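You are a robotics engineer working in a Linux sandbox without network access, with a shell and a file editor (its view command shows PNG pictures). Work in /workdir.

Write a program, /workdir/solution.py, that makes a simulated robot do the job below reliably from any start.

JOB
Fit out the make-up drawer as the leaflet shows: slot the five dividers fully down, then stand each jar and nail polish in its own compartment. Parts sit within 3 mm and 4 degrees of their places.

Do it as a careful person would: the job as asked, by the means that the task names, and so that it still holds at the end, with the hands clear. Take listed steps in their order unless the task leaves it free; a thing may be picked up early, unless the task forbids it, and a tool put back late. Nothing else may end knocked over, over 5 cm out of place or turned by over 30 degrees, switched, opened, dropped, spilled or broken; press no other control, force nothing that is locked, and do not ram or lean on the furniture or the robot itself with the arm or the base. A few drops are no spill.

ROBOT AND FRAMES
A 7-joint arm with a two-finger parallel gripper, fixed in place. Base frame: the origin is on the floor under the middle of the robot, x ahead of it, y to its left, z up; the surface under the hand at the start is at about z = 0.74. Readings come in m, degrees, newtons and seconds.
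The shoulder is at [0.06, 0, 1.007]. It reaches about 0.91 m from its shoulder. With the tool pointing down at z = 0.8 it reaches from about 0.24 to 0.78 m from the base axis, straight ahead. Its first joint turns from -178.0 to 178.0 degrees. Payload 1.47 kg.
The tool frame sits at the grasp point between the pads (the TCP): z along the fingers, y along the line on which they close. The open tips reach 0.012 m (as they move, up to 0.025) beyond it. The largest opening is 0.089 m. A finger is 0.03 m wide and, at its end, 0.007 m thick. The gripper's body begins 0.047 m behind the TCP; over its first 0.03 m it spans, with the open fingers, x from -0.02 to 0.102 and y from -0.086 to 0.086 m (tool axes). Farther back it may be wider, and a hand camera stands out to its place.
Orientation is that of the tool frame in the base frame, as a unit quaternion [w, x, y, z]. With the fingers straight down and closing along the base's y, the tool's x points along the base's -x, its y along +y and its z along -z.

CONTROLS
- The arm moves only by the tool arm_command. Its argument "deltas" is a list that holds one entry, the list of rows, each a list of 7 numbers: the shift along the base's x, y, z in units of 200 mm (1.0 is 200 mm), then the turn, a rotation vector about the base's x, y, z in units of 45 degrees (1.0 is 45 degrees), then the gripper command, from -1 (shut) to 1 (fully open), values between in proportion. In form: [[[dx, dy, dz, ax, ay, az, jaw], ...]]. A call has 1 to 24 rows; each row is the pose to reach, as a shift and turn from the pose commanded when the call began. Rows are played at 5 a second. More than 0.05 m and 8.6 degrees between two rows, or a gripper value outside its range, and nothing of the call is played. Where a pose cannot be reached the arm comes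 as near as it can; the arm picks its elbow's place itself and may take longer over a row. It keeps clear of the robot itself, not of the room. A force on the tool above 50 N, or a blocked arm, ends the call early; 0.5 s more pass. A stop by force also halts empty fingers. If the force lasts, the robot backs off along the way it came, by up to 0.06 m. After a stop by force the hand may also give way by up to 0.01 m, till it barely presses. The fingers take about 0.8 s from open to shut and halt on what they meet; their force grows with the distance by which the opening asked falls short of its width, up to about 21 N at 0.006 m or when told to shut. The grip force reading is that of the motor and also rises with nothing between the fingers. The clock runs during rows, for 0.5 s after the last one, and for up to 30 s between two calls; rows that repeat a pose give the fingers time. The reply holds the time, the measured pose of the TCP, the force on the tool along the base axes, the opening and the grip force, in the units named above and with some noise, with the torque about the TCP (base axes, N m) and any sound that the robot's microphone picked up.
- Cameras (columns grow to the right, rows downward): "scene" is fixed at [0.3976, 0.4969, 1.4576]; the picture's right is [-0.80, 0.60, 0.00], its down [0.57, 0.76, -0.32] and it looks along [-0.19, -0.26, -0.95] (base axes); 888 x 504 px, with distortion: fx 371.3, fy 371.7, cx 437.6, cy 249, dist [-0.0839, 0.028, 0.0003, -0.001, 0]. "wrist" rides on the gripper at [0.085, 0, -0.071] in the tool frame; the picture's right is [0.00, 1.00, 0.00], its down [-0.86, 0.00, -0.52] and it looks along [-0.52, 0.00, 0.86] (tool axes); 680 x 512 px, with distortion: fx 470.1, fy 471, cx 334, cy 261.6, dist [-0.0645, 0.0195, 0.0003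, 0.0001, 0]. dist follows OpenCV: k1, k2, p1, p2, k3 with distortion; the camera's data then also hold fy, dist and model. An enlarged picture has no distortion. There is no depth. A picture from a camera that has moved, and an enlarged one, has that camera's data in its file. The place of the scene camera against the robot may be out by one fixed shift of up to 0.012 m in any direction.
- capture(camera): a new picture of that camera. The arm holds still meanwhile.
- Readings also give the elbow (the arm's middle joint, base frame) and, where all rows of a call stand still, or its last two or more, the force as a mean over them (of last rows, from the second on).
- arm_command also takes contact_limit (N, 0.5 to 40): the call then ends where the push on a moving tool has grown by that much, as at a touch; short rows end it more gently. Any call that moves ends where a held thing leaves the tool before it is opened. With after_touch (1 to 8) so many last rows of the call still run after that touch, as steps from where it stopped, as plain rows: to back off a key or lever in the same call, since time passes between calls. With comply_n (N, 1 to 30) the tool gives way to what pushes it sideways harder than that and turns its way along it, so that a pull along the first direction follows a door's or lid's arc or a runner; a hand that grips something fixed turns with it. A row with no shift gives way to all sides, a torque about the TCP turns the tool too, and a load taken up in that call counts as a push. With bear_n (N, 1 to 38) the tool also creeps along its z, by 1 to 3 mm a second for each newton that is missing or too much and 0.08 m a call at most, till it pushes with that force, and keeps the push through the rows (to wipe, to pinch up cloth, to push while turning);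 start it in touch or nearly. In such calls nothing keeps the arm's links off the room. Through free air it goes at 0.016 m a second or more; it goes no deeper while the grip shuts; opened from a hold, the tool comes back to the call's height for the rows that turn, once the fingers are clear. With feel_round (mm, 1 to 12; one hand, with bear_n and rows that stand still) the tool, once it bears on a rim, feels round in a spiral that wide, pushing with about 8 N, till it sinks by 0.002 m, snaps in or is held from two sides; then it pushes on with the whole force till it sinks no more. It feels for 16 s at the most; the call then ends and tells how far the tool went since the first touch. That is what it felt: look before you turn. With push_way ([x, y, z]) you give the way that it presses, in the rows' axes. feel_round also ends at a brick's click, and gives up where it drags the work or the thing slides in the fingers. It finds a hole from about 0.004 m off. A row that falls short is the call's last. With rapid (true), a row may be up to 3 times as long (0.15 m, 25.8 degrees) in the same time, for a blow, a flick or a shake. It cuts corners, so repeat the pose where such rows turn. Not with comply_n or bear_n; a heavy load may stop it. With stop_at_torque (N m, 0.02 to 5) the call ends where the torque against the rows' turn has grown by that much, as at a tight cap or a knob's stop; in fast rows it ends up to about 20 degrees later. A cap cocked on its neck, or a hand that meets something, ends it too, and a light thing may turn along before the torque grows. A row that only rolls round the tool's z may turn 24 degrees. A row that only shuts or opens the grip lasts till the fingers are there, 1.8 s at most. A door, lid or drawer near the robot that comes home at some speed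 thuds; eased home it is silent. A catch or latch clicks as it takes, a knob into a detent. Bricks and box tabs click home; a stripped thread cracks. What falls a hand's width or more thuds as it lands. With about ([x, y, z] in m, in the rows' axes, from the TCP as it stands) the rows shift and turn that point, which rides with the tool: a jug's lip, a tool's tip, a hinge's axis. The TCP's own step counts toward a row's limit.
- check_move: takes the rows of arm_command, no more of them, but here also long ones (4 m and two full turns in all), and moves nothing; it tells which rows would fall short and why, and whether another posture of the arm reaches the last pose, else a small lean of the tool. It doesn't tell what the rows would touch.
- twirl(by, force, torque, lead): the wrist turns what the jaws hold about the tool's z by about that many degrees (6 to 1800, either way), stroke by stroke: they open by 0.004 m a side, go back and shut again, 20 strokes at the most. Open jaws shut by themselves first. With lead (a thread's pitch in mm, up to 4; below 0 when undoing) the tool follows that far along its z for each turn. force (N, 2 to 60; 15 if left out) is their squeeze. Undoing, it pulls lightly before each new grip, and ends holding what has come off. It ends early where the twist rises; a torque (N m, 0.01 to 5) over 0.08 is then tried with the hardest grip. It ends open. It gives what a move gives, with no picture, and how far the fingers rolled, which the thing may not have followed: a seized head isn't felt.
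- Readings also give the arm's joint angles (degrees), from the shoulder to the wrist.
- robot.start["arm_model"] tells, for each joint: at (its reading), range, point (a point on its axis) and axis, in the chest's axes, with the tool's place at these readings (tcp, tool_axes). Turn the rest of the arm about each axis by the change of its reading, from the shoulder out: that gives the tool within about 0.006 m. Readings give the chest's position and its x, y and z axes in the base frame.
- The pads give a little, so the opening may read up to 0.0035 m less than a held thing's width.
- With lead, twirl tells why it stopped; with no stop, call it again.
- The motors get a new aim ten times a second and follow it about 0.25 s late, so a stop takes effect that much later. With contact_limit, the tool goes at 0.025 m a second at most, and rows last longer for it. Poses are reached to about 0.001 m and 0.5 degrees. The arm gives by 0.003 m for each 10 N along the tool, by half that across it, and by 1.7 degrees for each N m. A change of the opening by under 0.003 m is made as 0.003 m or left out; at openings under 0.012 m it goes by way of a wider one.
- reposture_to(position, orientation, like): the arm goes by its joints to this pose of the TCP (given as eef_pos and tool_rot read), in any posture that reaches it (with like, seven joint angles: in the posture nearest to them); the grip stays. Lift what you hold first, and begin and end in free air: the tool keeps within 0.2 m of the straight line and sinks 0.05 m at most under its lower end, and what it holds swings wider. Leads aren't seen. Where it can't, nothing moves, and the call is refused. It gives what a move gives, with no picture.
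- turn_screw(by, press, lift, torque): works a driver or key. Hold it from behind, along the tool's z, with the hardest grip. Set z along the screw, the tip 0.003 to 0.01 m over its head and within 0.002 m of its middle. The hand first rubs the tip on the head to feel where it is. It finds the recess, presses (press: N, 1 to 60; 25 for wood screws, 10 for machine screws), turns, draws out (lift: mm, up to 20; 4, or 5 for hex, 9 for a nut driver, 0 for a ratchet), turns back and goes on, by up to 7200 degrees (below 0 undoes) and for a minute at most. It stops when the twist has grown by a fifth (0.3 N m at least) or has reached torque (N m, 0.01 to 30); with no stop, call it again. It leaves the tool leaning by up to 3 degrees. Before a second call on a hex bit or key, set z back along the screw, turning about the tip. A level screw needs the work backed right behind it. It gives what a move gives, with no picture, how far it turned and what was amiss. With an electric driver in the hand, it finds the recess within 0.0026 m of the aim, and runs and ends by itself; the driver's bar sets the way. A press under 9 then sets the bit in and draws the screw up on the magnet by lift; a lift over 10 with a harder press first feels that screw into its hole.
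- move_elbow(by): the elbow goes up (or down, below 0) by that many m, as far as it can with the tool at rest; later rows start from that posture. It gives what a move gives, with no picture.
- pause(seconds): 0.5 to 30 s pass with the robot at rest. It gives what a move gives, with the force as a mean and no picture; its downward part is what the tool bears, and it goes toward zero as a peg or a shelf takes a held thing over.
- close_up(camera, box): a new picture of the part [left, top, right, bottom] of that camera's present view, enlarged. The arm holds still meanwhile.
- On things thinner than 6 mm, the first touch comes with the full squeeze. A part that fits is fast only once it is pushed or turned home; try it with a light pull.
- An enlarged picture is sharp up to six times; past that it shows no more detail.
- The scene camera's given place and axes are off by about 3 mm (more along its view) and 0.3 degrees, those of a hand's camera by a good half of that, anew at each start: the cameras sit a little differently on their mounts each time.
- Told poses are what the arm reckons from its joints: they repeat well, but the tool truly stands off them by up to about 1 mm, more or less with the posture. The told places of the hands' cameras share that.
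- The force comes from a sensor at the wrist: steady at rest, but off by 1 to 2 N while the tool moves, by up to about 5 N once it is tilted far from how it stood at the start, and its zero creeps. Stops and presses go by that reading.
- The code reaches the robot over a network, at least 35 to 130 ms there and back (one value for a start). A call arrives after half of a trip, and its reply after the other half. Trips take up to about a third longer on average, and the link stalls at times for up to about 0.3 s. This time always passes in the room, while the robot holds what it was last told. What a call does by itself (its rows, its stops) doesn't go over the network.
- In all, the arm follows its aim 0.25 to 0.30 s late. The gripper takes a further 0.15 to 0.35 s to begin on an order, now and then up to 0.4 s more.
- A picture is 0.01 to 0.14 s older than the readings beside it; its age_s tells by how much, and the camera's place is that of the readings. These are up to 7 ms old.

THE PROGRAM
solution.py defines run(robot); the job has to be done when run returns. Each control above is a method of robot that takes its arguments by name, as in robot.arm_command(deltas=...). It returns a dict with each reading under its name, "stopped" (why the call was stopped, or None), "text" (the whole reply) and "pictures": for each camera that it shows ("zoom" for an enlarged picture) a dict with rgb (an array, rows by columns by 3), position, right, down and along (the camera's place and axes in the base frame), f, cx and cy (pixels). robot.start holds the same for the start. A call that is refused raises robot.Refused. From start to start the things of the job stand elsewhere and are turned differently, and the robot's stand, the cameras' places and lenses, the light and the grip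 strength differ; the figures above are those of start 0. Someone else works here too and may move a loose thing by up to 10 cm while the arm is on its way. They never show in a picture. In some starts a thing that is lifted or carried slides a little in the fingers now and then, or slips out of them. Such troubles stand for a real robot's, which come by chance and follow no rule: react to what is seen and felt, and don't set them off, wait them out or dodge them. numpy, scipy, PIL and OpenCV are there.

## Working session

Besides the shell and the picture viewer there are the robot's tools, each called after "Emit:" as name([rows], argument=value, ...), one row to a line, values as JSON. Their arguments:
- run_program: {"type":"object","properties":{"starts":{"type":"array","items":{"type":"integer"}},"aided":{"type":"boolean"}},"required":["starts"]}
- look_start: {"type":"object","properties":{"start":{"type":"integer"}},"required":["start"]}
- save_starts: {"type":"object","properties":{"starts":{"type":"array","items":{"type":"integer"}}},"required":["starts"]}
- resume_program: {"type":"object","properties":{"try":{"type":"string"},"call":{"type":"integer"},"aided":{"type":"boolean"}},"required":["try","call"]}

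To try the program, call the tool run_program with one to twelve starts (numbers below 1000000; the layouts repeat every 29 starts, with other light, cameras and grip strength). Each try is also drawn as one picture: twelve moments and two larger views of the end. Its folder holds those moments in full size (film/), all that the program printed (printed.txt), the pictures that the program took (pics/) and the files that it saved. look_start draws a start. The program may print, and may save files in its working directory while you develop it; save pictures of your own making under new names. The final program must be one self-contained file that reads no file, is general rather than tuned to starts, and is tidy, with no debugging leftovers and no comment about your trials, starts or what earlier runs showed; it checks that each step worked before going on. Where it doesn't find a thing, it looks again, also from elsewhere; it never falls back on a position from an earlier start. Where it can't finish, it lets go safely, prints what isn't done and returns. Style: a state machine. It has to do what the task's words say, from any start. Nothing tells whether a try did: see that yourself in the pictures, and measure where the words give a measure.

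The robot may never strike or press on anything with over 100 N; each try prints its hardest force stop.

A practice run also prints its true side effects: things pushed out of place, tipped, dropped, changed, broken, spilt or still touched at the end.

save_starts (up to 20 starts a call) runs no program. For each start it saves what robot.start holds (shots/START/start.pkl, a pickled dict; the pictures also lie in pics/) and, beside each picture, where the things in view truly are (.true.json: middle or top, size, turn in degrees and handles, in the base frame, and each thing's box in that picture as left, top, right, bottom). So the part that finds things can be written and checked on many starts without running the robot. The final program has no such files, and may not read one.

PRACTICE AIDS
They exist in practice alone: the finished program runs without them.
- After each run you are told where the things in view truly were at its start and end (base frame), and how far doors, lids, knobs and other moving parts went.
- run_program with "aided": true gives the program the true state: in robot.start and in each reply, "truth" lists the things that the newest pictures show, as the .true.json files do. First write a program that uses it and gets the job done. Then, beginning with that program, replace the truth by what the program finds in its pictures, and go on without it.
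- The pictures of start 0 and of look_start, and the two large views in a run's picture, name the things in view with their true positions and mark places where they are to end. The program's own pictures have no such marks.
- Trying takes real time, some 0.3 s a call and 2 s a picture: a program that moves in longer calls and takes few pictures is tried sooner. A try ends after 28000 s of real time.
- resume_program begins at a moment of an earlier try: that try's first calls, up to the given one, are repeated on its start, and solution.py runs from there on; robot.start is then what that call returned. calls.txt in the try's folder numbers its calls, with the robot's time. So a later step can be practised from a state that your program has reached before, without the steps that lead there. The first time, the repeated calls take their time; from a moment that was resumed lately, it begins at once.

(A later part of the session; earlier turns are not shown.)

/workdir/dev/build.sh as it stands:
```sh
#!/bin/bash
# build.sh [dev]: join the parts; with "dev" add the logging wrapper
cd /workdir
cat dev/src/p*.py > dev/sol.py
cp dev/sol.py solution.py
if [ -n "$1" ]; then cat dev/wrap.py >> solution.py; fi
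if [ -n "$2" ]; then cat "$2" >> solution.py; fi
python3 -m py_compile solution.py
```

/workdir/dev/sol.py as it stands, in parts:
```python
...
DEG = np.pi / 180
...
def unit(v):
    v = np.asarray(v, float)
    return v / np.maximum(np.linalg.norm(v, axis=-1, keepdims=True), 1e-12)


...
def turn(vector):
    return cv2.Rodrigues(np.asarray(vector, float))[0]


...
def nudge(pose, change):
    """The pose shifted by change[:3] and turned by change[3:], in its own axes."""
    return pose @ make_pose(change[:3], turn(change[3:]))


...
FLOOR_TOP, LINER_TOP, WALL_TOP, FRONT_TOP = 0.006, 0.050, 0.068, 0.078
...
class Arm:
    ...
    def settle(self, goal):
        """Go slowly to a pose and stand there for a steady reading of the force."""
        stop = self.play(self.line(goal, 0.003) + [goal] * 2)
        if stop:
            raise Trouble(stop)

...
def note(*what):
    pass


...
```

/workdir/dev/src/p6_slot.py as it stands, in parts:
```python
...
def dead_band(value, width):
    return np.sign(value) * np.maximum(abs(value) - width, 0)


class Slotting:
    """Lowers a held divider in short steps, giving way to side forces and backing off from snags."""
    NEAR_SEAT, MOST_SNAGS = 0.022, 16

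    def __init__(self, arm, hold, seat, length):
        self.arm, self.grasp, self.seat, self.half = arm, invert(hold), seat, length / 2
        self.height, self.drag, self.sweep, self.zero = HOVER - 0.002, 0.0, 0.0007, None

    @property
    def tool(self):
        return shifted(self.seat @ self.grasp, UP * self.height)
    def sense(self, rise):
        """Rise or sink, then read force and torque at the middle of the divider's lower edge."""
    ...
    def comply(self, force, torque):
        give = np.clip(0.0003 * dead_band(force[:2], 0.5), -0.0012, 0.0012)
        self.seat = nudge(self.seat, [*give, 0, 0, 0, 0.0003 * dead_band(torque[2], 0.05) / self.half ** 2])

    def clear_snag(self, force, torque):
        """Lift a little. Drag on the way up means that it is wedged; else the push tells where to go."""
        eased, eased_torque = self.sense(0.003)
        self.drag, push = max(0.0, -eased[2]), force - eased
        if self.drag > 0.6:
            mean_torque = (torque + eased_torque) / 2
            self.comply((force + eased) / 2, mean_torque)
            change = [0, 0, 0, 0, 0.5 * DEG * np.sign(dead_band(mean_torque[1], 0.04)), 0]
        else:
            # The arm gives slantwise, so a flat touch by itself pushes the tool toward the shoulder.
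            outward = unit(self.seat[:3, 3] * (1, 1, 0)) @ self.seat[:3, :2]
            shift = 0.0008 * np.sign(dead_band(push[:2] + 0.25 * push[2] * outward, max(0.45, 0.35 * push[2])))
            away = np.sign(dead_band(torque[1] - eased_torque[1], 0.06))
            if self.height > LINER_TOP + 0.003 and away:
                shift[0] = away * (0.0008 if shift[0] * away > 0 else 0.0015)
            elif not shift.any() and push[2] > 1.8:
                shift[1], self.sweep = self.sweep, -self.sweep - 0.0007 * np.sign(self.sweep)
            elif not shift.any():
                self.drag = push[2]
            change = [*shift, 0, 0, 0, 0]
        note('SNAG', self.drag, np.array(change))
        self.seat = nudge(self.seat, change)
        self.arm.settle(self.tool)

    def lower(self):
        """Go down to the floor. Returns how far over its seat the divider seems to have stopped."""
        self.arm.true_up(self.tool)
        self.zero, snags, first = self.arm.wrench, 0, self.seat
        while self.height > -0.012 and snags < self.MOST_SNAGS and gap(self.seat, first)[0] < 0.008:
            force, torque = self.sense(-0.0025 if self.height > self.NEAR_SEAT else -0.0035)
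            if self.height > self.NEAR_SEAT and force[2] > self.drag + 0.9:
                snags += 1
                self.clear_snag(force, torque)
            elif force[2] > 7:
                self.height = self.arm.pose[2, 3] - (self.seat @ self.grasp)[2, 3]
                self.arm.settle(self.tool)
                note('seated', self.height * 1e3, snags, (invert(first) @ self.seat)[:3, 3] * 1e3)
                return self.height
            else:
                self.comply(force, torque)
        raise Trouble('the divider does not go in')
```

```bash
cd /workdir; awk '/== slot_divider/{c++} c>=1' runs/021_start298/log.txt | grep -E " h | SNAG|seated|== slot|drawer" | sed -E 's/ sig \[[^]]*\]//; s/ +/ /g' | sed -n 171,215p; echo; for s in 297 306; do echo $s; grep -B2 -E "SNAG|seated" runs/021_start$s/log.txt | grep -v '^--' | sed -E 's/ +/ /g' | head -75; done
```

```text
[294] SNAG 0 [0. 0.8 0. 0. 0. 0. ]
[296] h 42.5 [-0.5 0. 1.2] [ 0.01 -0.05 -0.03]
[297] h 45.5 [0.2 0.2 0. ] [-0.02 0.03 0. ]
[297] SNAG 1.2 [0. 0. 0. 0. 0. 0.]
[299] h 43 [0. 0.1 0.6] [ 0.01 0.01 -0.01]
[300] h 40.5 [-0.8 -0.2 3.1] [ 0.04 -0.08 -0.12]
[301] h 43.5 [0.3 0.1 0.3] [0.01 0.04 0. ]
[301] SNAG 0 [0. 2.1 0. 0. 0. 0. ]
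[303] h 41 [-1.6 -2. 3.9] [ 0.06 -0.26 -0.15]
[304] h 44 [ 0.2 -0.5 0.2] [ 0.02 0.02 -0.05]
[304] SNAG 0 [ 0. -2.8 0. 0. 0. 0. ]
[306] h 41.5 [0. 1.2 2.6] [ 0.05 0.27 -0.13]
[307] h 44.5 [ 0.3 -0. 0.2] [ 0.03 0.05 -0.01]
[307] SNAG 0 [0. 0.8 0. 0. 0. 0. ]
[309] h 42 [ 0.1 -0. 1.8] [ 0.05 0.06 -0.06]
[310] h 45 [ 0.4 -0. 0.2] [ 0.02 0.08 -0.01]
[310] SNAG 1.6 [0. 0. 0. 0. 0. 0.]
[312] h 42.5 [0.3 0.2 1.1] [ 0.01 0.09 -0.05]
[313] h 40 [-2.1 -0.4 3.8] [ 0.02 -0.24 -0.16]
[314] h 43 [0.4 0.2 0.5] [-0.02 0.09 -0.01]
[314] SNAG 0 [-0.8 0. 0. 0. 0. 0. ]
[316] h 40.5 [ 0.9 0.9 -0.3] [ 0.02 0.06 -0.21]
[317] h 38 [0.9 0.3 0.6] [ 0.03 0.08 -0.24]
[318] h 35.5 [0.4 0. 0.4] [ 0.02 0.06 -0.04]
[319] h 33 [0.1 0. 0.3] [ 0.02 0.02 -0.05]
[320] h 30.5 [0. 0. 0.4] [ 0.03 -0.02 -0.05]
[321] h 28 [0.3 0.1 0.4] [ 0.02 0.02 -0.05]
[322] h 25.5 [0.6 0. 0.5] [ 0.02 0.06 -0.04]
[323] h 23 [0.7 0. 0.3] [ 0.02 0.09 -0.05]
[324] h 20.5 [ 0. -0.1 0.3] [ 0.01 0.02 -0.04]
[325] h 17 [0.3 0.1 0.4] [ 0.02 0.04 -0.05]
[326] h 13.5 [ 0.1 -0.1 0.2] [ 0.03 0.02 -0.03]
[327] h 10 [ 0.4 -0.1 0.4] [ 0.03 0.05 -0.05]
[328] h 6.5 [0.4 0. 0.3] [-0.01 0.05 -0.04]
[329] h 3 [ 0.3 -0.1 0.3] [ 0.02 0.04 -0.05]
[330] h -0.5 [-0.3 -0.5 3.2] [ 0.01 0.11 -0.05]
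[331] h -4 [-2.9 -2.1 9.1] [ 0.04 -0.08 -0.1 ]
[332] seated 0.4282 15 [ 0.5712 -1.2844 0. ]
[352] == slot_divider short divider
[353] drawer Fit([521.6 301.2 749.1] yaw -89.64 tilt 0.07 sup 0.89 n 86)
[356] h 85.5 [ 0.1 -0. -0.1] [0. 0.01 0.01]
[357] h 83 [ 0.1 -0.1 -0.2] [0. 0.01 0.01]
[358] h 80.5 [0. 0. 0.] [-0.01 0. 0.01]
[359] h 78 [-0.1 0. -0.2] [-0. -0.02 0.01]
[360] h 75.5 [0. 0. 0.2] [-0.02 0. 0. ]

297
[52] h 60.5 [ 1.7 -0.1 1.6] [0.02 0.19 0. ]
[53] h 63.5 [-0.4 -0.3 -0.2] [ 0.04 -0.08 0. ]
[53] SNAG 0.2 [0.8 0. 0. 0. 0. 0. ]
[56] h 58.5 [ 1.2 -0.6 1.6] [0.09 0.14 0.02]
[57] h 61.5 [-0. -0.3 0.1] [ 0.03 -0.01 0. ]
[57] SNAG 0 [ 0.8 -0.8 0. 0. 0. 0. ]
[59] h 59 [ 0.8 -0.2 1.4] [0.03 0.15 0. ]
[60] h 62 [-0.2 -0.2 -0.3] [ 0.03 -0.04 0. ]
[60] SNAG 0.3 [0.8 0. 0. 0. 0. 0. ]
[67] h 47 [-0.7 -0.2 1.5] [ 0.1 -0.22 0.05]
[68] h 50 [-0.7 -0.1 -0.2] [-0.02 -0.09 -0.02]
[68] SNAG 1.7 [0. 0. 0. 0. 0. 0.]
[71] h 45 [-1.1 0.8 2.7] [ 0.05 -0.18 0.05]
[72] h 48 [-0.4 -0.1 -0.1] [ 0. -0.08 -0.01]
[72] SNAG 0.1 [0. 0.7 0. 0. 0. 0. ]
[75] h 43 [-1.5 1.5 3.4] [ 0.03 -0.29 0.03]
[76] h 46 [-0.1 -0.4 0. ] [ 0.06 -0.03 0. ]
[76] SNAG 0 [ 0. -1.4 0. 0. 0. 0. ]
[78] h 43.5 [-1. 1.5 3.5] [ 0.07 -0.07 0.05]
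[79] h 46.5 [-0.3 -0.2 0.3] [ 0.1 -0.11 0.04]
[79] SNAG 0 [0. 2.1 0. 0. 0. 0. ]
[81] h 44 [-0.6 0. 1.5] [ 0.07 -0.17 0.02]
[82] h 47 [-0.2 -0.3 -0.2] [ 0.05 -0.05 0. ]
[82] SNAG 1.7 [0. 0. 0. 0. 0. 0.]
[85] h 42 [-1.2 1.3 4.1] [ 0.07 0.04 -0.03]
[86] h 45 [-0.4 -0.8 0. ] [ 0.15 -0.07 0.01]
[86] SNAG 0 [ 0. -2.8 0. 0. 0. 0. ]
[88] h 42.5 [-2.1 3.9 6.7] [0.12 0.02 0.05]
[89] h 45.5 [-0.5 1.8 1.2] [ 0.14 -0.07 0.04]
[89] SNAG 0 [0. 3.5 0. 0. 0. 0. ]
[106] h -0.5 [-1.9 2.2 6.2] [ 0.01 -0.09 0.02]
[107] h -4 [-3.4 3.1 11.3] [ 0. -0.13 0.03]
[108] seated 2.088 10 [1.8877 1.6391 0. ]
[175] h 13.5 [-0.2 0.7 3.2] [-0.03 0.05 0. ]
[176] h 10 [-1.9 4. 10.2] [-0.08 0.05 0. ]
[177] seated 15.23 0 [-0. 0.0605 0. ]
[248] h -0.5 [ 0.6 -0. 1.9] [-0.02 0.19 0.01]
[249] h -4 [-2.3 -1.3 7.7] [-0.06 0.02 0.01]
[250] seated 0.3282 0 [-0.0615 0. 0. ]
[288] h 55.5 [-2.1 -1.2 3.5] [ 0.13 -0.33 -0.06]
[289] h 58.5 [ 0.3 0.1 -0.3] [-0. 0.04 0. ]
[289] SNAG 0.3 [-0.8 0. 0. 0. 0. 0. ]
[312] h -3.5 [-0.5 -0.8 4. ] [0.05 0.22 0. ]
[313] h -7 [-3.4 -1.2 9.3] [ 0.05 0.07 -0.01]
[314] seated -0.5718 1 [-0.3537 -0.0886 0. ]
[371] h -4 [-0.3 -0.8 6. ] [0.02 0.14 0.02]
[372] h -7.5 [-4.5 -2.5 14.1] [ 0.03 -0.06 0.01]
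[373] seated -0.5718 0 [0.2156 1.2583 0. ]
306
[69] h 6.5 [1.1 0.5 2. ] [-0.01 0.3 0.02]
[70] h 3 [0.5 3. 7.3] [-0.08 0.24 0.02]
[71] seated 6.028 0 [0.3664 0.0043 0. ]
[138] h -0.5 [0.3 0.6 1.8] [-0.08 0.22 0.02]
[139] h -4 [-0.4 4.3 8.6] [-0.17 0.12 0.02]
[140] seated -0.07176 0 [0.1191 0.2568 0. ]
[174] h 55.5 [-3.2 0. 4. ] [-0.07 -0.4 -0.04]
[175] h 58.5 [-0.2 0.6 0.2] [-0.11 -0.05 0. ]
[175] SNAG 0 [-0.8 0. 0. 0. 0. 0. ]
[177] h 56 [-1.8 0.4 2.9] [-0.1 -0.34 -0.01]
[178] h 59 [-0. 0.4 0.4] [-0.08 -0.01 -0.01]
[178] SNAG 0 [-0.8 0. 0. 0. 0. 0. ]
[186] h 41.5 [0. 0. 1.4] [-0.06 -0. 0.01]
[187] h 44.5 [-0.4 0.4 0. ] [-0.07 -0.09 0. ]
[187] SNAG 0 [0.8 0. 0. 0. 0. 0. ]
[191] h 37 [-3.3 -1. 3.9] [-0.07 -0.38 0. ]
[192] h 40 [-0.7 -1.8 0. ] [-0. -0.12 0.06]
[192] SNAG 0 [-0.8 0. 0. 0. 0. 0. ]
[194] h 37.5 [ 0.4 -1.2 1. ] [-0.06 -0.03 -0.04]
[195] h 40.5 [-0. 0.1 0. ] [-0.05 -0.06 -0.01]
[195] SNAG 0 [ 0.8 -0.8 0. 0. 0. 0. ]
[211] h -4 [-0.9 -0.1 6.2] [-0.06 0.21 -0.01]
[212] h -7.5 [-4.9 -1.2 12.8] [-0.02 0.03 -0.02]
[213] seated -0.3718 5 [-0.7423 -0.7264 0. ]
[253] h 40.5 [ 0. -0.7 1.5] [ 0.01 -0.13 -0.07]
[254] h 43.5 [-0.1 0.3 0.1] [-0.04 -0.04 0. ]
[254] SNAG 0 [ 0.8 -0.8 0. 0. 0. 0. ]
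[256] h 41 [-4.8 0.2 2.6] [-0.02 -0.26 0.01]
[257] h 44 [-3. 0.5 -0.5] [-0.05 -0.02 0.02]
[257] SNAG 0.5 [0. 0.7 0. 0. 0. 0. ]
[259] h 41.5 [-4.5 0. 3.5] [-0.05 -0.28 -0.02]
[260] h 44.5 [-2.7 0.5 -0.3] [-0.08 0.06 0.01]
[260] SNAG 0.3 [ 0. -1.4 0. 0. 0. 0. ]
[263] h 39.5 [-3.8 0.3 2.9] [-0.01 -0.28 -0.06]
[264] h 42.5 [-0.1 0.1 0.4] [-0.03 0.02 -0.02]
[264] SNAG 0 [-0.8 0. 0. 0. 0. 0. ]
[266] h 40 [ 1.4 -0.9 1.2] [ 0.03 0.04 -0.1 ]
[267] h 43 [-0.1 -0.1 0. ] [ 0.04 -0.07 -0.02]
[267] SNAG 0 [ 0.8 -0.8 0. 0. 0. 0. ]
[269] h 40.5 [0.2 1.2 2.7] [-0.01 0.19 -0.11]
[270] h 43.5 [-0.1 0.1 -0.1] [-0.02 -0.02 0. ]
[270] SNAG 0.1 [0.8 0.8 0. 0. 0. 0. ]
[273] h 38.5 [-4.2 -0.5 3.3] [-0.01 -0.34 -0.08]
[274] h 41.5 [-0.1 0.4 -0.3] [-0.02 0.04 -0.06]
[274] SNAG 0.3 [-0.8 0. 0. 0. 0. 0. ]
[276] h 39 [-2.9 0.3 2.4] [-0.05 -0.28 -0.08]
[277] h 42 [-0. 0.1 -0.1] [-0.03 -0.01 0. ]
[277] SNAG 0.1 [-0.8 0. 0. 0. 0. 0. ]
[293] h -2.5 [-0.8 -0.3 4.4] [ 0.02 0.17 -0.04]
[294] h -6 [-3.7 -1.1 11.8] [ 0.02 0.13 -0.03]
[295] seated 0.1282 8 [-0.228 -1.4749 0. ]
[349] h -0.5 [-1.2 -0.1 1.6] [-0.01 -0.24 0. ]
[350] h -4 [-4.5 -0.1 8.8] [ 0.01 -0.31 0.01]
[351] seated 0.02824 0 [-0.2244 -0.2974 0. ]
```

```bash
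cd /workdir; cp -r dev/src dev/src_old6; python3 - <<'E'
p='dev/src/p6_slot.py'
s=open(p).read()
old=s[s.index("    def clear_snag"):s.index("    def lower")]
new='''    def way_round(self, push, twist):
        """The step that a touch asks for, as a shift along and across the divider and a turn."""
        # The arm gives slantwise, so a flat touch by itself pushes the tool toward the shoulder.
        slant = 0.25 * unit(self.seat[:3, 3] * (1, 1, 0)) @ self.seat[:3, :2]
        along, across = 0.0008 * np.sign(dead_band(push[:2] + push[2] * slant, max(0.45, 0.35 * push[2])))
        spin = np.sign(dead_band(twist[2] - twist[1] * slant[1], 0.5 * self.half))
        away = np.sign(dead_band(twist[1], 0.06))
        if self.height > LINER_TOP + 0.003 and away:
            along, spin = away * (0.0008 if along * away > 0 else 0.0015), 0
        return np.array([along, across * (0.7 if spin else 1), 0, 0, 0, 0.0004 * spin / self.half])

    def clear_snag(self, force, torque):
        """Lift a little. Drag on the way up means that it is wedged; else the push tells where to go."""
        eased, eased_torque = self.sense(0.003)
        self.drag, push = max(0.0, -eased[2]), force - eased
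        if self.drag > 0.6:
            mean_torque = (torque + eased_torque) / 2
            self.comply((force + eased) / 2, mean_torque)
            change = [0, 0, 0, 0, 0.5 * DEG * np.sign(dead_band(mean_torque[1], 0.04)), 0]
        else:
            change = self.way_round(push, torque - eased_torque)
            if not change.any() and push[2] > 1.8:
                change[1], self.sweep = self.sweep, -self.sweep - 0.0007 * np.sign(self.sweep)
            elif not change.any():
                self.drag = push[2]
        note('SNAG', self.drag, np.array(change))
        self.seat = nudge(self.seat, change)
        self.arm.settle(self.tool)

'''
s=s.replace(old,new).replace("NEAR_SEAT, MOST_SNAGS = 0.022, 16","NEAR_SEAT, MOST_SNAGS = 0.022, 22")
open(p,'w').write(s)
E
dev/build.sh dev; cat dev/src/p2_vision.py
```

```text
# ---------------------------------------------------------------- pictures

# Hue (degrees), its tolerance, and the range of saturation.
COLOURS = {'pink': (347, 20, 0.17, 0.56), 'blue': (213, 15, 0.38, 1.1),
           'yellow': (52, 11, 0.42, 1.1), 'red': (358, 14, 0.56, 1.1),
           'purple': (270, 26, 0.33, 1.1), 'teal': (174, 22, 0.47, 1.1),
           WOOD: (33, 14, 0.50, 1.5), GREEN: (150, 55, 0.09, 0.48)}

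# Mixes of red, green and blue that are higher on the first material than on the second.
CONTRAST = {(WHITE, WOOD): (-0.45, 0, 1), (WHITE, GREEN): (1, -0.6, 0), (WOOD, GREEN): (1, -1, 0)}


def ramp(value, middle, width):
    return np.clip((value - middle) / width + 0.5, 0, 1)


def white_balance(picture):
    """Gains for red, green and blue that make the brightest parts of a picture grey."""
    colours = cv2.blur(picture['rgb'].astype(np.float32), (5, 5))[::4, ::4].reshape(-1, 3)
    colours = colours[colours.max(1) < 250]
    white = np.median(colours[colours.min(1) >= np.percentile(colours.min(1), 90)], axis=0)
    return np.minimum(white.max() / white, 1.15)


class View:
    """A picture freed of distortion, with its camera. `hidden` marks pixels of no use."""
    BORDER = 20

    def __init__(self, picture, gains):
        f, cx, cy = picture['f'], picture['cx'], picture['cy']
        lens = np.array([[f, 0, cx], [0, picture.get('fy', f), cy], [0, 0, 1]])
        self.f, self.centre = f, np.array([cx, cy]) + self.BORDER
        flat = np.array([[f, 0, self.centre[0]], [0, f, self.centre[1]], [0, 0, 1]])
        height, width = picture['rgb'].shape[:2]
        self.size = (width + 2 * self.BORDER, height + 2 * self.BORDER)
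        x, y = cv2.initUndistortRectifyMap(lens, np.array(picture.get('dist', np.zeros(5)), float),
                                           None, flat, self.size, cv2.CV_32FC1)
        self.rgb = cv2.remap((picture['rgb'] * gains).astype(np.float32), x, y, cv2.INTER_CUBIC,
                             borderMode=cv2.BORDER_REPLICATE).clip(0, 255)
        self.hidden = ((x < 1) | (y < 1) | (x > width - 2) | (y > height - 2)).astype(np.uint8)
        left, _, right = np.linalg.svd(np.column_stack([picture[k] for k in ('right', 'down', 'along')]))
        self.told = make_pose(picture['position'], left @ right)
        self.pose = self.told
        self._maps = {}

    def correct(self, mounting):
        self.pose = nudge(self.told, mounting)

    @property
    def eye(self):
        return self.pose[:3, 3]

    def project(self, points):
        seen = (points - self.eye) @ self.pose[:3, :3]
        return seen[..., :2] / np.maximum(seen[..., 2:], 1e-3) * self.f + self.centre

    def rays(self, pixels):
        flat = (np.asarray(pixels, float) - self.centre) / self.f
        return unit(np.concatenate([flat, np.ones_like(flat[..., :1])], -1) @ self.pose[:3, :3].T)

    def on_level(self, pixels, z):
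        rays = self.rays(pixels)
        return self.eye + rays * (z - self.eye[2]) / np.minimum(rays[..., 2:], -1e-3)

    @staticmethod
    def sample(image, pixels, outside=0.0):
        grid = pixels.reshape(pixels.shape[0], -1, 2).astype(np.float32)
        values = cv2.remap(image, grid, None, cv2.INTER_LINEAR, borderValue=(outside,) * 3)
        return values.reshape(pixels.shape[:-1] + image.shape[2:])

    def shows(self, pixels):
        return self.sample(self.hidden, pixels, 1) == 0

    def outline(self, points):
        """The convex outline of some points in the picture."""
        return cv2.convexHull(self.project(points).clip(-2e4, 2e4).astype(np.float32))[:, 0]

    def hide(self, points):
        cv2.fillConvexPoly(self.hidden, self.outline(points).round().astype(np.int32), 1)

    @cached_property
    def hsv(self):
        return cv2.split(cv2.cvtColor(cv2.GaussianBlur(self.rgb, (0, 0), 0.8) / 255, cv2.COLOR_RGB2HSV))

    @cached_property
    def darkness(self):
        return -0.6 * np.log(cv2.GaussianBlur(self.rgb, (0, 0), 0.6).max(2) + 12)

    def likeness(self, colour):
        """How much each pixel looks like a colour or a material, from 0 to 1."""
        if colour not in self._maps:
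            hue, saturation, value = self.hsv
            if colour == WHITE:
                like = ramp(-saturation, -0.30, 0.12) * ramp(value, 0.45, 0.6) * (1 - self.likeness(GREEN))
            else:
                middle, tolerance, low, high = COLOURS[colour]
                if colour == WOOD:  # light makes wood paler, and shade makes white browner
                    saturation = saturation + 0.28 * value
                off = abs((hue - middle + 180) % 360 - 180)
                like = (ramp(-off, -tolerance, 6) * ramp(saturation, low, 0.08)
                        * ramp(-saturation, -high, 0.08) * ramp(value, 0.08, 0.05))
            self._maps[colour] = like.astype(np.float32)
        return self._maps[colour]


# ---------------------------------------------------------------- fitting models to pictures

def cast(eye, rays, things, ground):
    """The material that each ray meets first, and how far away."""
    material = np.full(len(rays), ground)
    distance = (TABLE_Z - eye[2]) / np.minimum(rays[:, 2], -1e-3)
    for thing in things:
        far, kind = thing.hit(eye, rays)
        nearer = far < distance
        material[nearer], distance[nearer] = kind[nearer], far[nearer]
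    return material, distance


def search_level(view, start, pattern, reach, yaws, step):
    """Try a grid of level poses round `start`; return the best and its score (0 to 1).

    pattern(pose) lists pairs of an image and the points where that image should be bright."""
    span = np.arange(-reach, reach + step / 2, step)
    shifts = np.array([(x, y, 0) for x, y in product(span, span) if np.hypot(x, y) <= reach + step / 2])
    moved = (shifts @ view.pose[:3, :3]).astype(np.float32)
    best = (start, 0.0)
    for yaw in yaws:
        pose, scores = start @ level_pose((0, 0, 0), yaw), []
        for image, points in pattern(pose):
            spots = ((points - view.eye) @ view.pose[:3, :3]).astype(np.float32) + moved[:, None]
            pixels = spots[..., :2] / np.maximum(spots[..., 2:], 1e-3) * view.f + view.centre
            scores.append(view.sample(image, pixels, 0.35).mean(1))
        score = np.mean(scores, 0)
        if score.max() > best[1]:
            best = (shifted(pose, shifts[score.argmax()]), float(score.max()))
    return best


def search_body(view, body, reach, yaws, step, ground):
    """search_level for a thing made of boxes, by the colours of its materials."""
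    low, high = body.boxes[:, :3].min(0), body.boxes[:, 3:6].max(0)
    margin = np.array([0.03, 0.03, 0])
    aims = np.random.default_rng(0).uniform(low - margin, high + margin, (2000, 3))
    blur = max(0.5, 0.4 * step * view.f / np.linalg.norm(body.pose[:3, 3] - view.eye))
    images = {m: cv2.GaussianBlur(np.where(view.hidden, np.float32(0.35), view.likeness(m)), (0, 0), blur)
              for m in (WHITE, WOOD, GREEN)}

    def pattern(pose):
        rays = unit(apply(pose, aims) - view.eye)
        material, distance = cast(view.eye, rays, [body.at(pose)], ground)
        points = view.eye + rays * distance[:, None]
        return [(image, points[material == m][:160]) for m, image in images.items() if (material == m).sum() > 10]
    return search_level(view, body.pose, pattern, reach, yaws, step)


def seek_body(view, body, reach, yaw_reach, ground=GREEN):
    """search_body from coarse to fine."""
    step, yaw_step = np.clip(reach / 12, 0.004, 0.014), min(10 * DEG, yaw_reach / 3)
    pose, _ = search_body(view, body, reach, np.arange(-yaw_reach, yaw_reach * 1.01, yaw_step), step, ground)
    pose, _ = search_body(view, body.at(pose), 2 * step, np.linspace(-1, 1, 7) * yaw_step, step / 2.5, ground)
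    return search_body(view, body.at(pose), 0.005, np.linspace(-1.5, 1.5, 7) * DEG, 0.001, ground)


def seek_drawer(view):
    """Search all of the arm's range that a view shows for the drawer, its front toward the robot."""
    best = (None, 0.0)
    for azimuth in np.arange(-180, 180, 30) * DEG:
        seed = level_pose(0.57 * heading(azimuth) + BOARD_Z * UP, azimuth - np.pi / 2)
        if view.shows(view.project(apply(seed, [(0, 0, 0), (0, 0.15, 0), (0, -0.15, 0)]))).any():
            best = max(best, seek_body(view, Body(drawer_boxes(), seed), 0.24, 90 * DEG), key=lambda b: b[1])
    pose, score = best
    if pose is not None and pose[:2, 1] @ pose[:2, 3] < 0:
        pose = pose @ level_pose((0, 0, 0), np.pi)
    return pose, score


@lru_cache(maxsize=32)
def edge_points(boxes, spacing=0.006):
    """Points along the edges of the boxes, the edges' directions, and weights."""
    boxes, points, ways, weights = np.array(boxes), [], [], []
    for box, axis in product(boxes[boxes[:, 6] != OTHER], range(3)):
        length = box[3 + axis] - box[axis]
        if length > 0.012:
            along, weight = np.linspace(0.004, length - 0.004, int(length / spacing)), 1.0
        elif axis == 1 and np.all(boxes[:, 6] == WOOD):
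            along, weight = [length / 2], 2.0
        else:
            continue
        for t, corner in product(along, product((0, 1), repeat=2)):
            share = np.insert(np.array(corner, float), axis, t / length)
            points.append(box[:3] + share * (box[3:6] - box[:3]))
            ways.append(np.eye(3)[axis])
            weights.append(weight)
    return np.array(points), np.array(ways), np.array(weights)


def profiles(view, image, pixels, normals, reach):
    """An image's values on short lines across an outline, at half-pixel steps."""
    steps = np.arange(-reach - 1, reach + 1.01, 0.5)
    along = normals[:, ::-1] * (1, -1)
    grid = (pixels[:, None, None] + normals[:, None, None] * steps[:, None, None]
            + along[:, None, None] * np.array([-1.5, -0.5, 0.5, 1.5])[:, None])
    return view.sample(image, grid).mean(2), steps


def steepest(values, steps):
    """Where each profile rises most, and how much; nothing if that is at one of its ends."""
    rise = values[:, 4:] - values[:, :-4] + values[:, 3:-1] - values[:, 1:-3]
    rows, peak = np.arange(len(rise)), rise.argmax(1)
    inner = np.clip(peak, 1, rise.shape[1] - 2)
    a, b, c = rise[rows, inner - 1], rise[rows, inner], rise[rows, inner + 1]
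    place = steps[2:-2][inner] + np.clip(0.25 * (a - c) / np.minimum(a - 2 * b + c, -1e-6), -0.5, 0.5)
    return place, np.where(peak == inner, b, 0.0)


@dataclass
class Marks:
    """Edge points of a model, each with the spot and normal found for it in a view."""
    view: View
    points: np.ndarray
    pixels: np.ndarray
    normals: np.ndarray
    weights: np.ndarray
    expected: int
    slack: float = 1.5

    def misses(self, pose):
        return ((self.view.project(apply(pose, self.points)) - self.pixels) * self.normals).sum(1)


def box_marks(view, body, others, reach):
    """Look for the edges of a thing made of boxes where it stands out against another material."""
    points, ways, weights = edge_points(tuple(map(tuple, body.boxes)))
    world = apply(body.pose, points)
    pixels = view.project(world)
    along = view.project(apply(body.pose, points + ways * 0.001)) - pixels
    normals = unit(along)[:, ::-1] * (-1, 1)
    keep = ((np.linalg.norm(along, axis=1) > 0.25) & view.shows(pixels + normals * (reach + 2))
            & view.shows(pixels - normals * (reach + 2)))
    sides = {}
    for offset in (-0.3, 0.3, -2.5, 2.5):
        rays = view.rays(pixels[keep] + normals[keep] * offset)
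        material, distance = np.full(len(keep), OTHER), np.zeros(len(keep))
        material[keep], distance[keep] = cast(view.eye, rays, [body, *others], WHITE)
        sides[offset] = material, distance
        keep &= material != OTHER
        if offset == 0.3:
            depth = np.minimum(distance, sides[-0.3][1]) - np.linalg.norm(world - view.eye, axis=1)
            keep &= (material != sides[-0.3][0]) & (abs(depth) < 0.002) & (abs(distance - sides[-0.3][1]) > 0.003)
        elif abs(offset) > 1:
            keep &= material == sides[np.sign(offset) * 0.3][0]
    points, pixels, normals, weights = points[keep], pixels[keep], normals[keep], weights[keep]
    if not keep.any():
        return Marks(view, points, pixels, normals, weights, 0)
    mixes = np.array([CONTRAST[b, a] if (b, a) in CONTRAST else -np.array(CONTRAST[a, b])
                      for a, b in zip(sides[-0.3][0][keep], sides[0.3][0][keep])])
    colours, steps = profiles(view, view.rgb, pixels, normals, reach)
    place, rise = steepest((colours * mixes[:, None]).sum(2), steps)
    found = rise > 10
    pixels = pixels + normals * place[:, None]
    return Marks(view, points[found], pixels[found], normals[found], weights[found], len(found))


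def outline_points(view, pose, rings, count):
    """Points of a turned part that make its outline in a view, their pixels and inward normals."""
    points = ring_points(rings)
    pixels = view.project(apply(pose, points))
    loop = cv2.convexHull(pixels.astype(np.float32), returnPoints=False)[:, 0]
    loop = np.append(loop, loop[0])
    sides = np.diff(pixels[loop], axis=0)
    run = np.concatenate([[0], np.cumsum(np.linalg.norm(sides, axis=1))])
    at = np.linspace(0, run[-1], count, endpoint=False)
    points = np.column_stack([np.interp(at, run, column) for column in points[loop].T])
    normals = unit(sides)[np.searchsorted(run, at, 'right') - 1][:, ::-1] * (-1, 1)
    return points, view.project(apply(pose, points)), normals


def in_sight(view, item, points, normals, others, cover):
    """Which points of an item's edge are hidden neither by other things nor by the rings `cover`."""
    world = apply(item.pose, points)
    pixels = view.project(world)
    keep = view.shows(pixels + normals * 3) & view.shows(pixels - normals * 3)
    for offset in (-1.5, 1.5):
        distance = cast(view.eye, view.rays(pixels + normals * offset), others, OTHER)[1]
        keep &= distance > np.linalg.norm(world - view.eye, axis=1) - 0.008
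    if cover:
        outline = view.outline(apply(item.pose, ring_points(cover)))
        keep &= [cv2.pointPolygonTest(outline, tuple(p), True) < -2.5 for p in pixels.tolist()]
    return keep


def outline_marks(view, item, others, reach):
    """Look for the outline of an item's coloured body and of its black cap."""
    parts, found, expected = SHAPES[item.kind], [], 0
    from_top = apply(invert(item.pose), view.eye)[2] > parts[0][-1][0]
    for index, rings in enumerate(parts):
        rings = rings if index else tuple((z, radius - GLOSS[item.kind]) for z, radius in rings)
        points, pixels, normals = outline_points(view, item.pose, rings, 36 if index else 60)
        cover = parts[1 - index] if len(parts) > 1 and not (index and from_top) else None
        keep = in_sight(view, item, points, normals, others, cover)
        if keep.any():
            points, pixels, normals = points[keep], pixels[keep], normals[keep]
            image = view.darkness if index else view.likeness(item.colour)
            place, rise = steepest(*profiles(view, image, pixels, normals, reach))
            pixels = pixels + normals * place[:, None]
            good = (rise > 0.3) & view.shows(pixels - normals * 2)
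            found.append(np.column_stack([points, pixels, normals, np.full(len(good), 1 - index / 2)])[good])
            expected += len(good)
    rows = np.vstack(found or [np.zeros((0, 8))])
    return Marks(view, rows[:, :3], rows[:, 3:5], rows[:, 5:7], rows[:, 7], expected, 2.2)


def rim_marks(view, item, others, reach):
    """Look for the upper rim of a standing item's body, which is sharper than its outline."""
    body, *cap = SHAPES[item.kind]
    points = ring_points((body[-2],))
    pixels = view.project(apply(item.pose, points))
    normals = unit(np.roll(pixels, -1, 0) - np.roll(pixels, 1, 0))[:, ::-1] * (-1, 1)
    keep = in_sight(view, item, points, normals, others, cap and cap[0])
    colours, steps = profiles(view, np.sqrt(view.rgb), pixels, normals, reach)
    mixes = unit(colours[:, -2:].mean(1) - colours[:, :2].mean(1))
    place, rise = steepest((colours * mixes[:, None]).sum(2), steps)
    found = keep & (rise > 1)
    pixels = pixels + normals * place[:, None]
    return Marks(view, points[found], pixels[found], normals[found], np.ones(found.sum()), keep.sum())


@dataclass
class Fit:
    """A fitted pose, the share and number of edge points that bear it out, and its uncertainty."""
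    pose: np.ndarray
    support: float = 0.0
    count: int = 0
    sigma: np.ndarray = field(default_factory=lambda: np.ones(6))
    marks: list = field(default_factory=list)


def solve(misses, start, spread, scale):
    """Robust least squares with a prior round zero. Returns the values and their uncertainty."""
    def terms(x):
        r = misses(x * spread) / scale
        return np.concatenate([np.sign(r) * np.sqrt(np.log1p(r * r)), x])
    result = least_squares(terms, start / spread, method='lm', max_nfev=30 * len(start))
    return result.x * spread, np.sqrt(np.diag(np.linalg.inv(result.jac.T @ result.jac))) * spread


def fit_thing(views, thing, spread, others=(), reaches=(7, 4, 2.5, 2), find_marks=None):
    """Fit a thing's edges to the views; `spread` tells how far each part of its pose may be off."""
    find_marks = find_marks or (box_marks if isinstance(thing, Body) else outline_marks)
    spread, change = np.array(spread), np.zeros(6)
    for reach in reaches:
        guess = thing.at(nudge(thing.pose, change))
        marks = [find_marks(view, guess, others, reach) for view in views]
        if sum(len(m.points) for m in marks) < 12:
            return Fit(thing.pose)

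        def misses(change):
            pose = nudge(thing.pose, change)
            return np.concatenate([m.misses(pose) * m.weights for m in marks])
        change, sigma = solve(misses, change, spread, max(0.7, reach / 3))
    pose = nudge(thing.pose, change)
    count = int(sum((abs(m.misses(pose)) < m.slack).sum() for m in marks))
    return Fit(pose, count / sum(m.expected for m in marks), count, sigma, marks)


def calibrate(fits):
    """The hand camera's error of mounting, from fits of a level body in several views."""
    groups, anchors = [], []
    for fit in fits:
        if not anchors or gap(fit.pose, anchors[-1])[0] > 0.012 or gap(fit.pose, anchors[-1])[1] > 1.5 * DEG:
            anchors.append(level_pose((*fit.pose[:2, 3], BOARD_Z), yaw_of(fit.pose)))
        groups.append(len(anchors) - 1)
    spread = np.concatenate([[0.002] * 3, [0.2 * DEG] * 3, [0.01, 0.01, 0.02] * len(anchors),
                             [0.0002] * 3 * len(fits)])

    def misses(x):
        places = x[6:6 + 3 * len(anchors)].reshape(-1, 3)
        slack = x[6 + 3 * len(anchors):].reshape(-1, 3)
        terms = []
        for fit, group, shift in zip(fits, groups, slack):
            marks = fit.marks[0]
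            marks.view.correct(x[:6])
            pose = anchors[group] @ level_pose((*places[group, :2], 0), places[group, 2])
            terms.append(marks.misses(shifted(pose, shift)))
        return np.concatenate(terms)
    return solve(misses, np.zeros(len(spread)), spread, 1.0)[0][:6]
```

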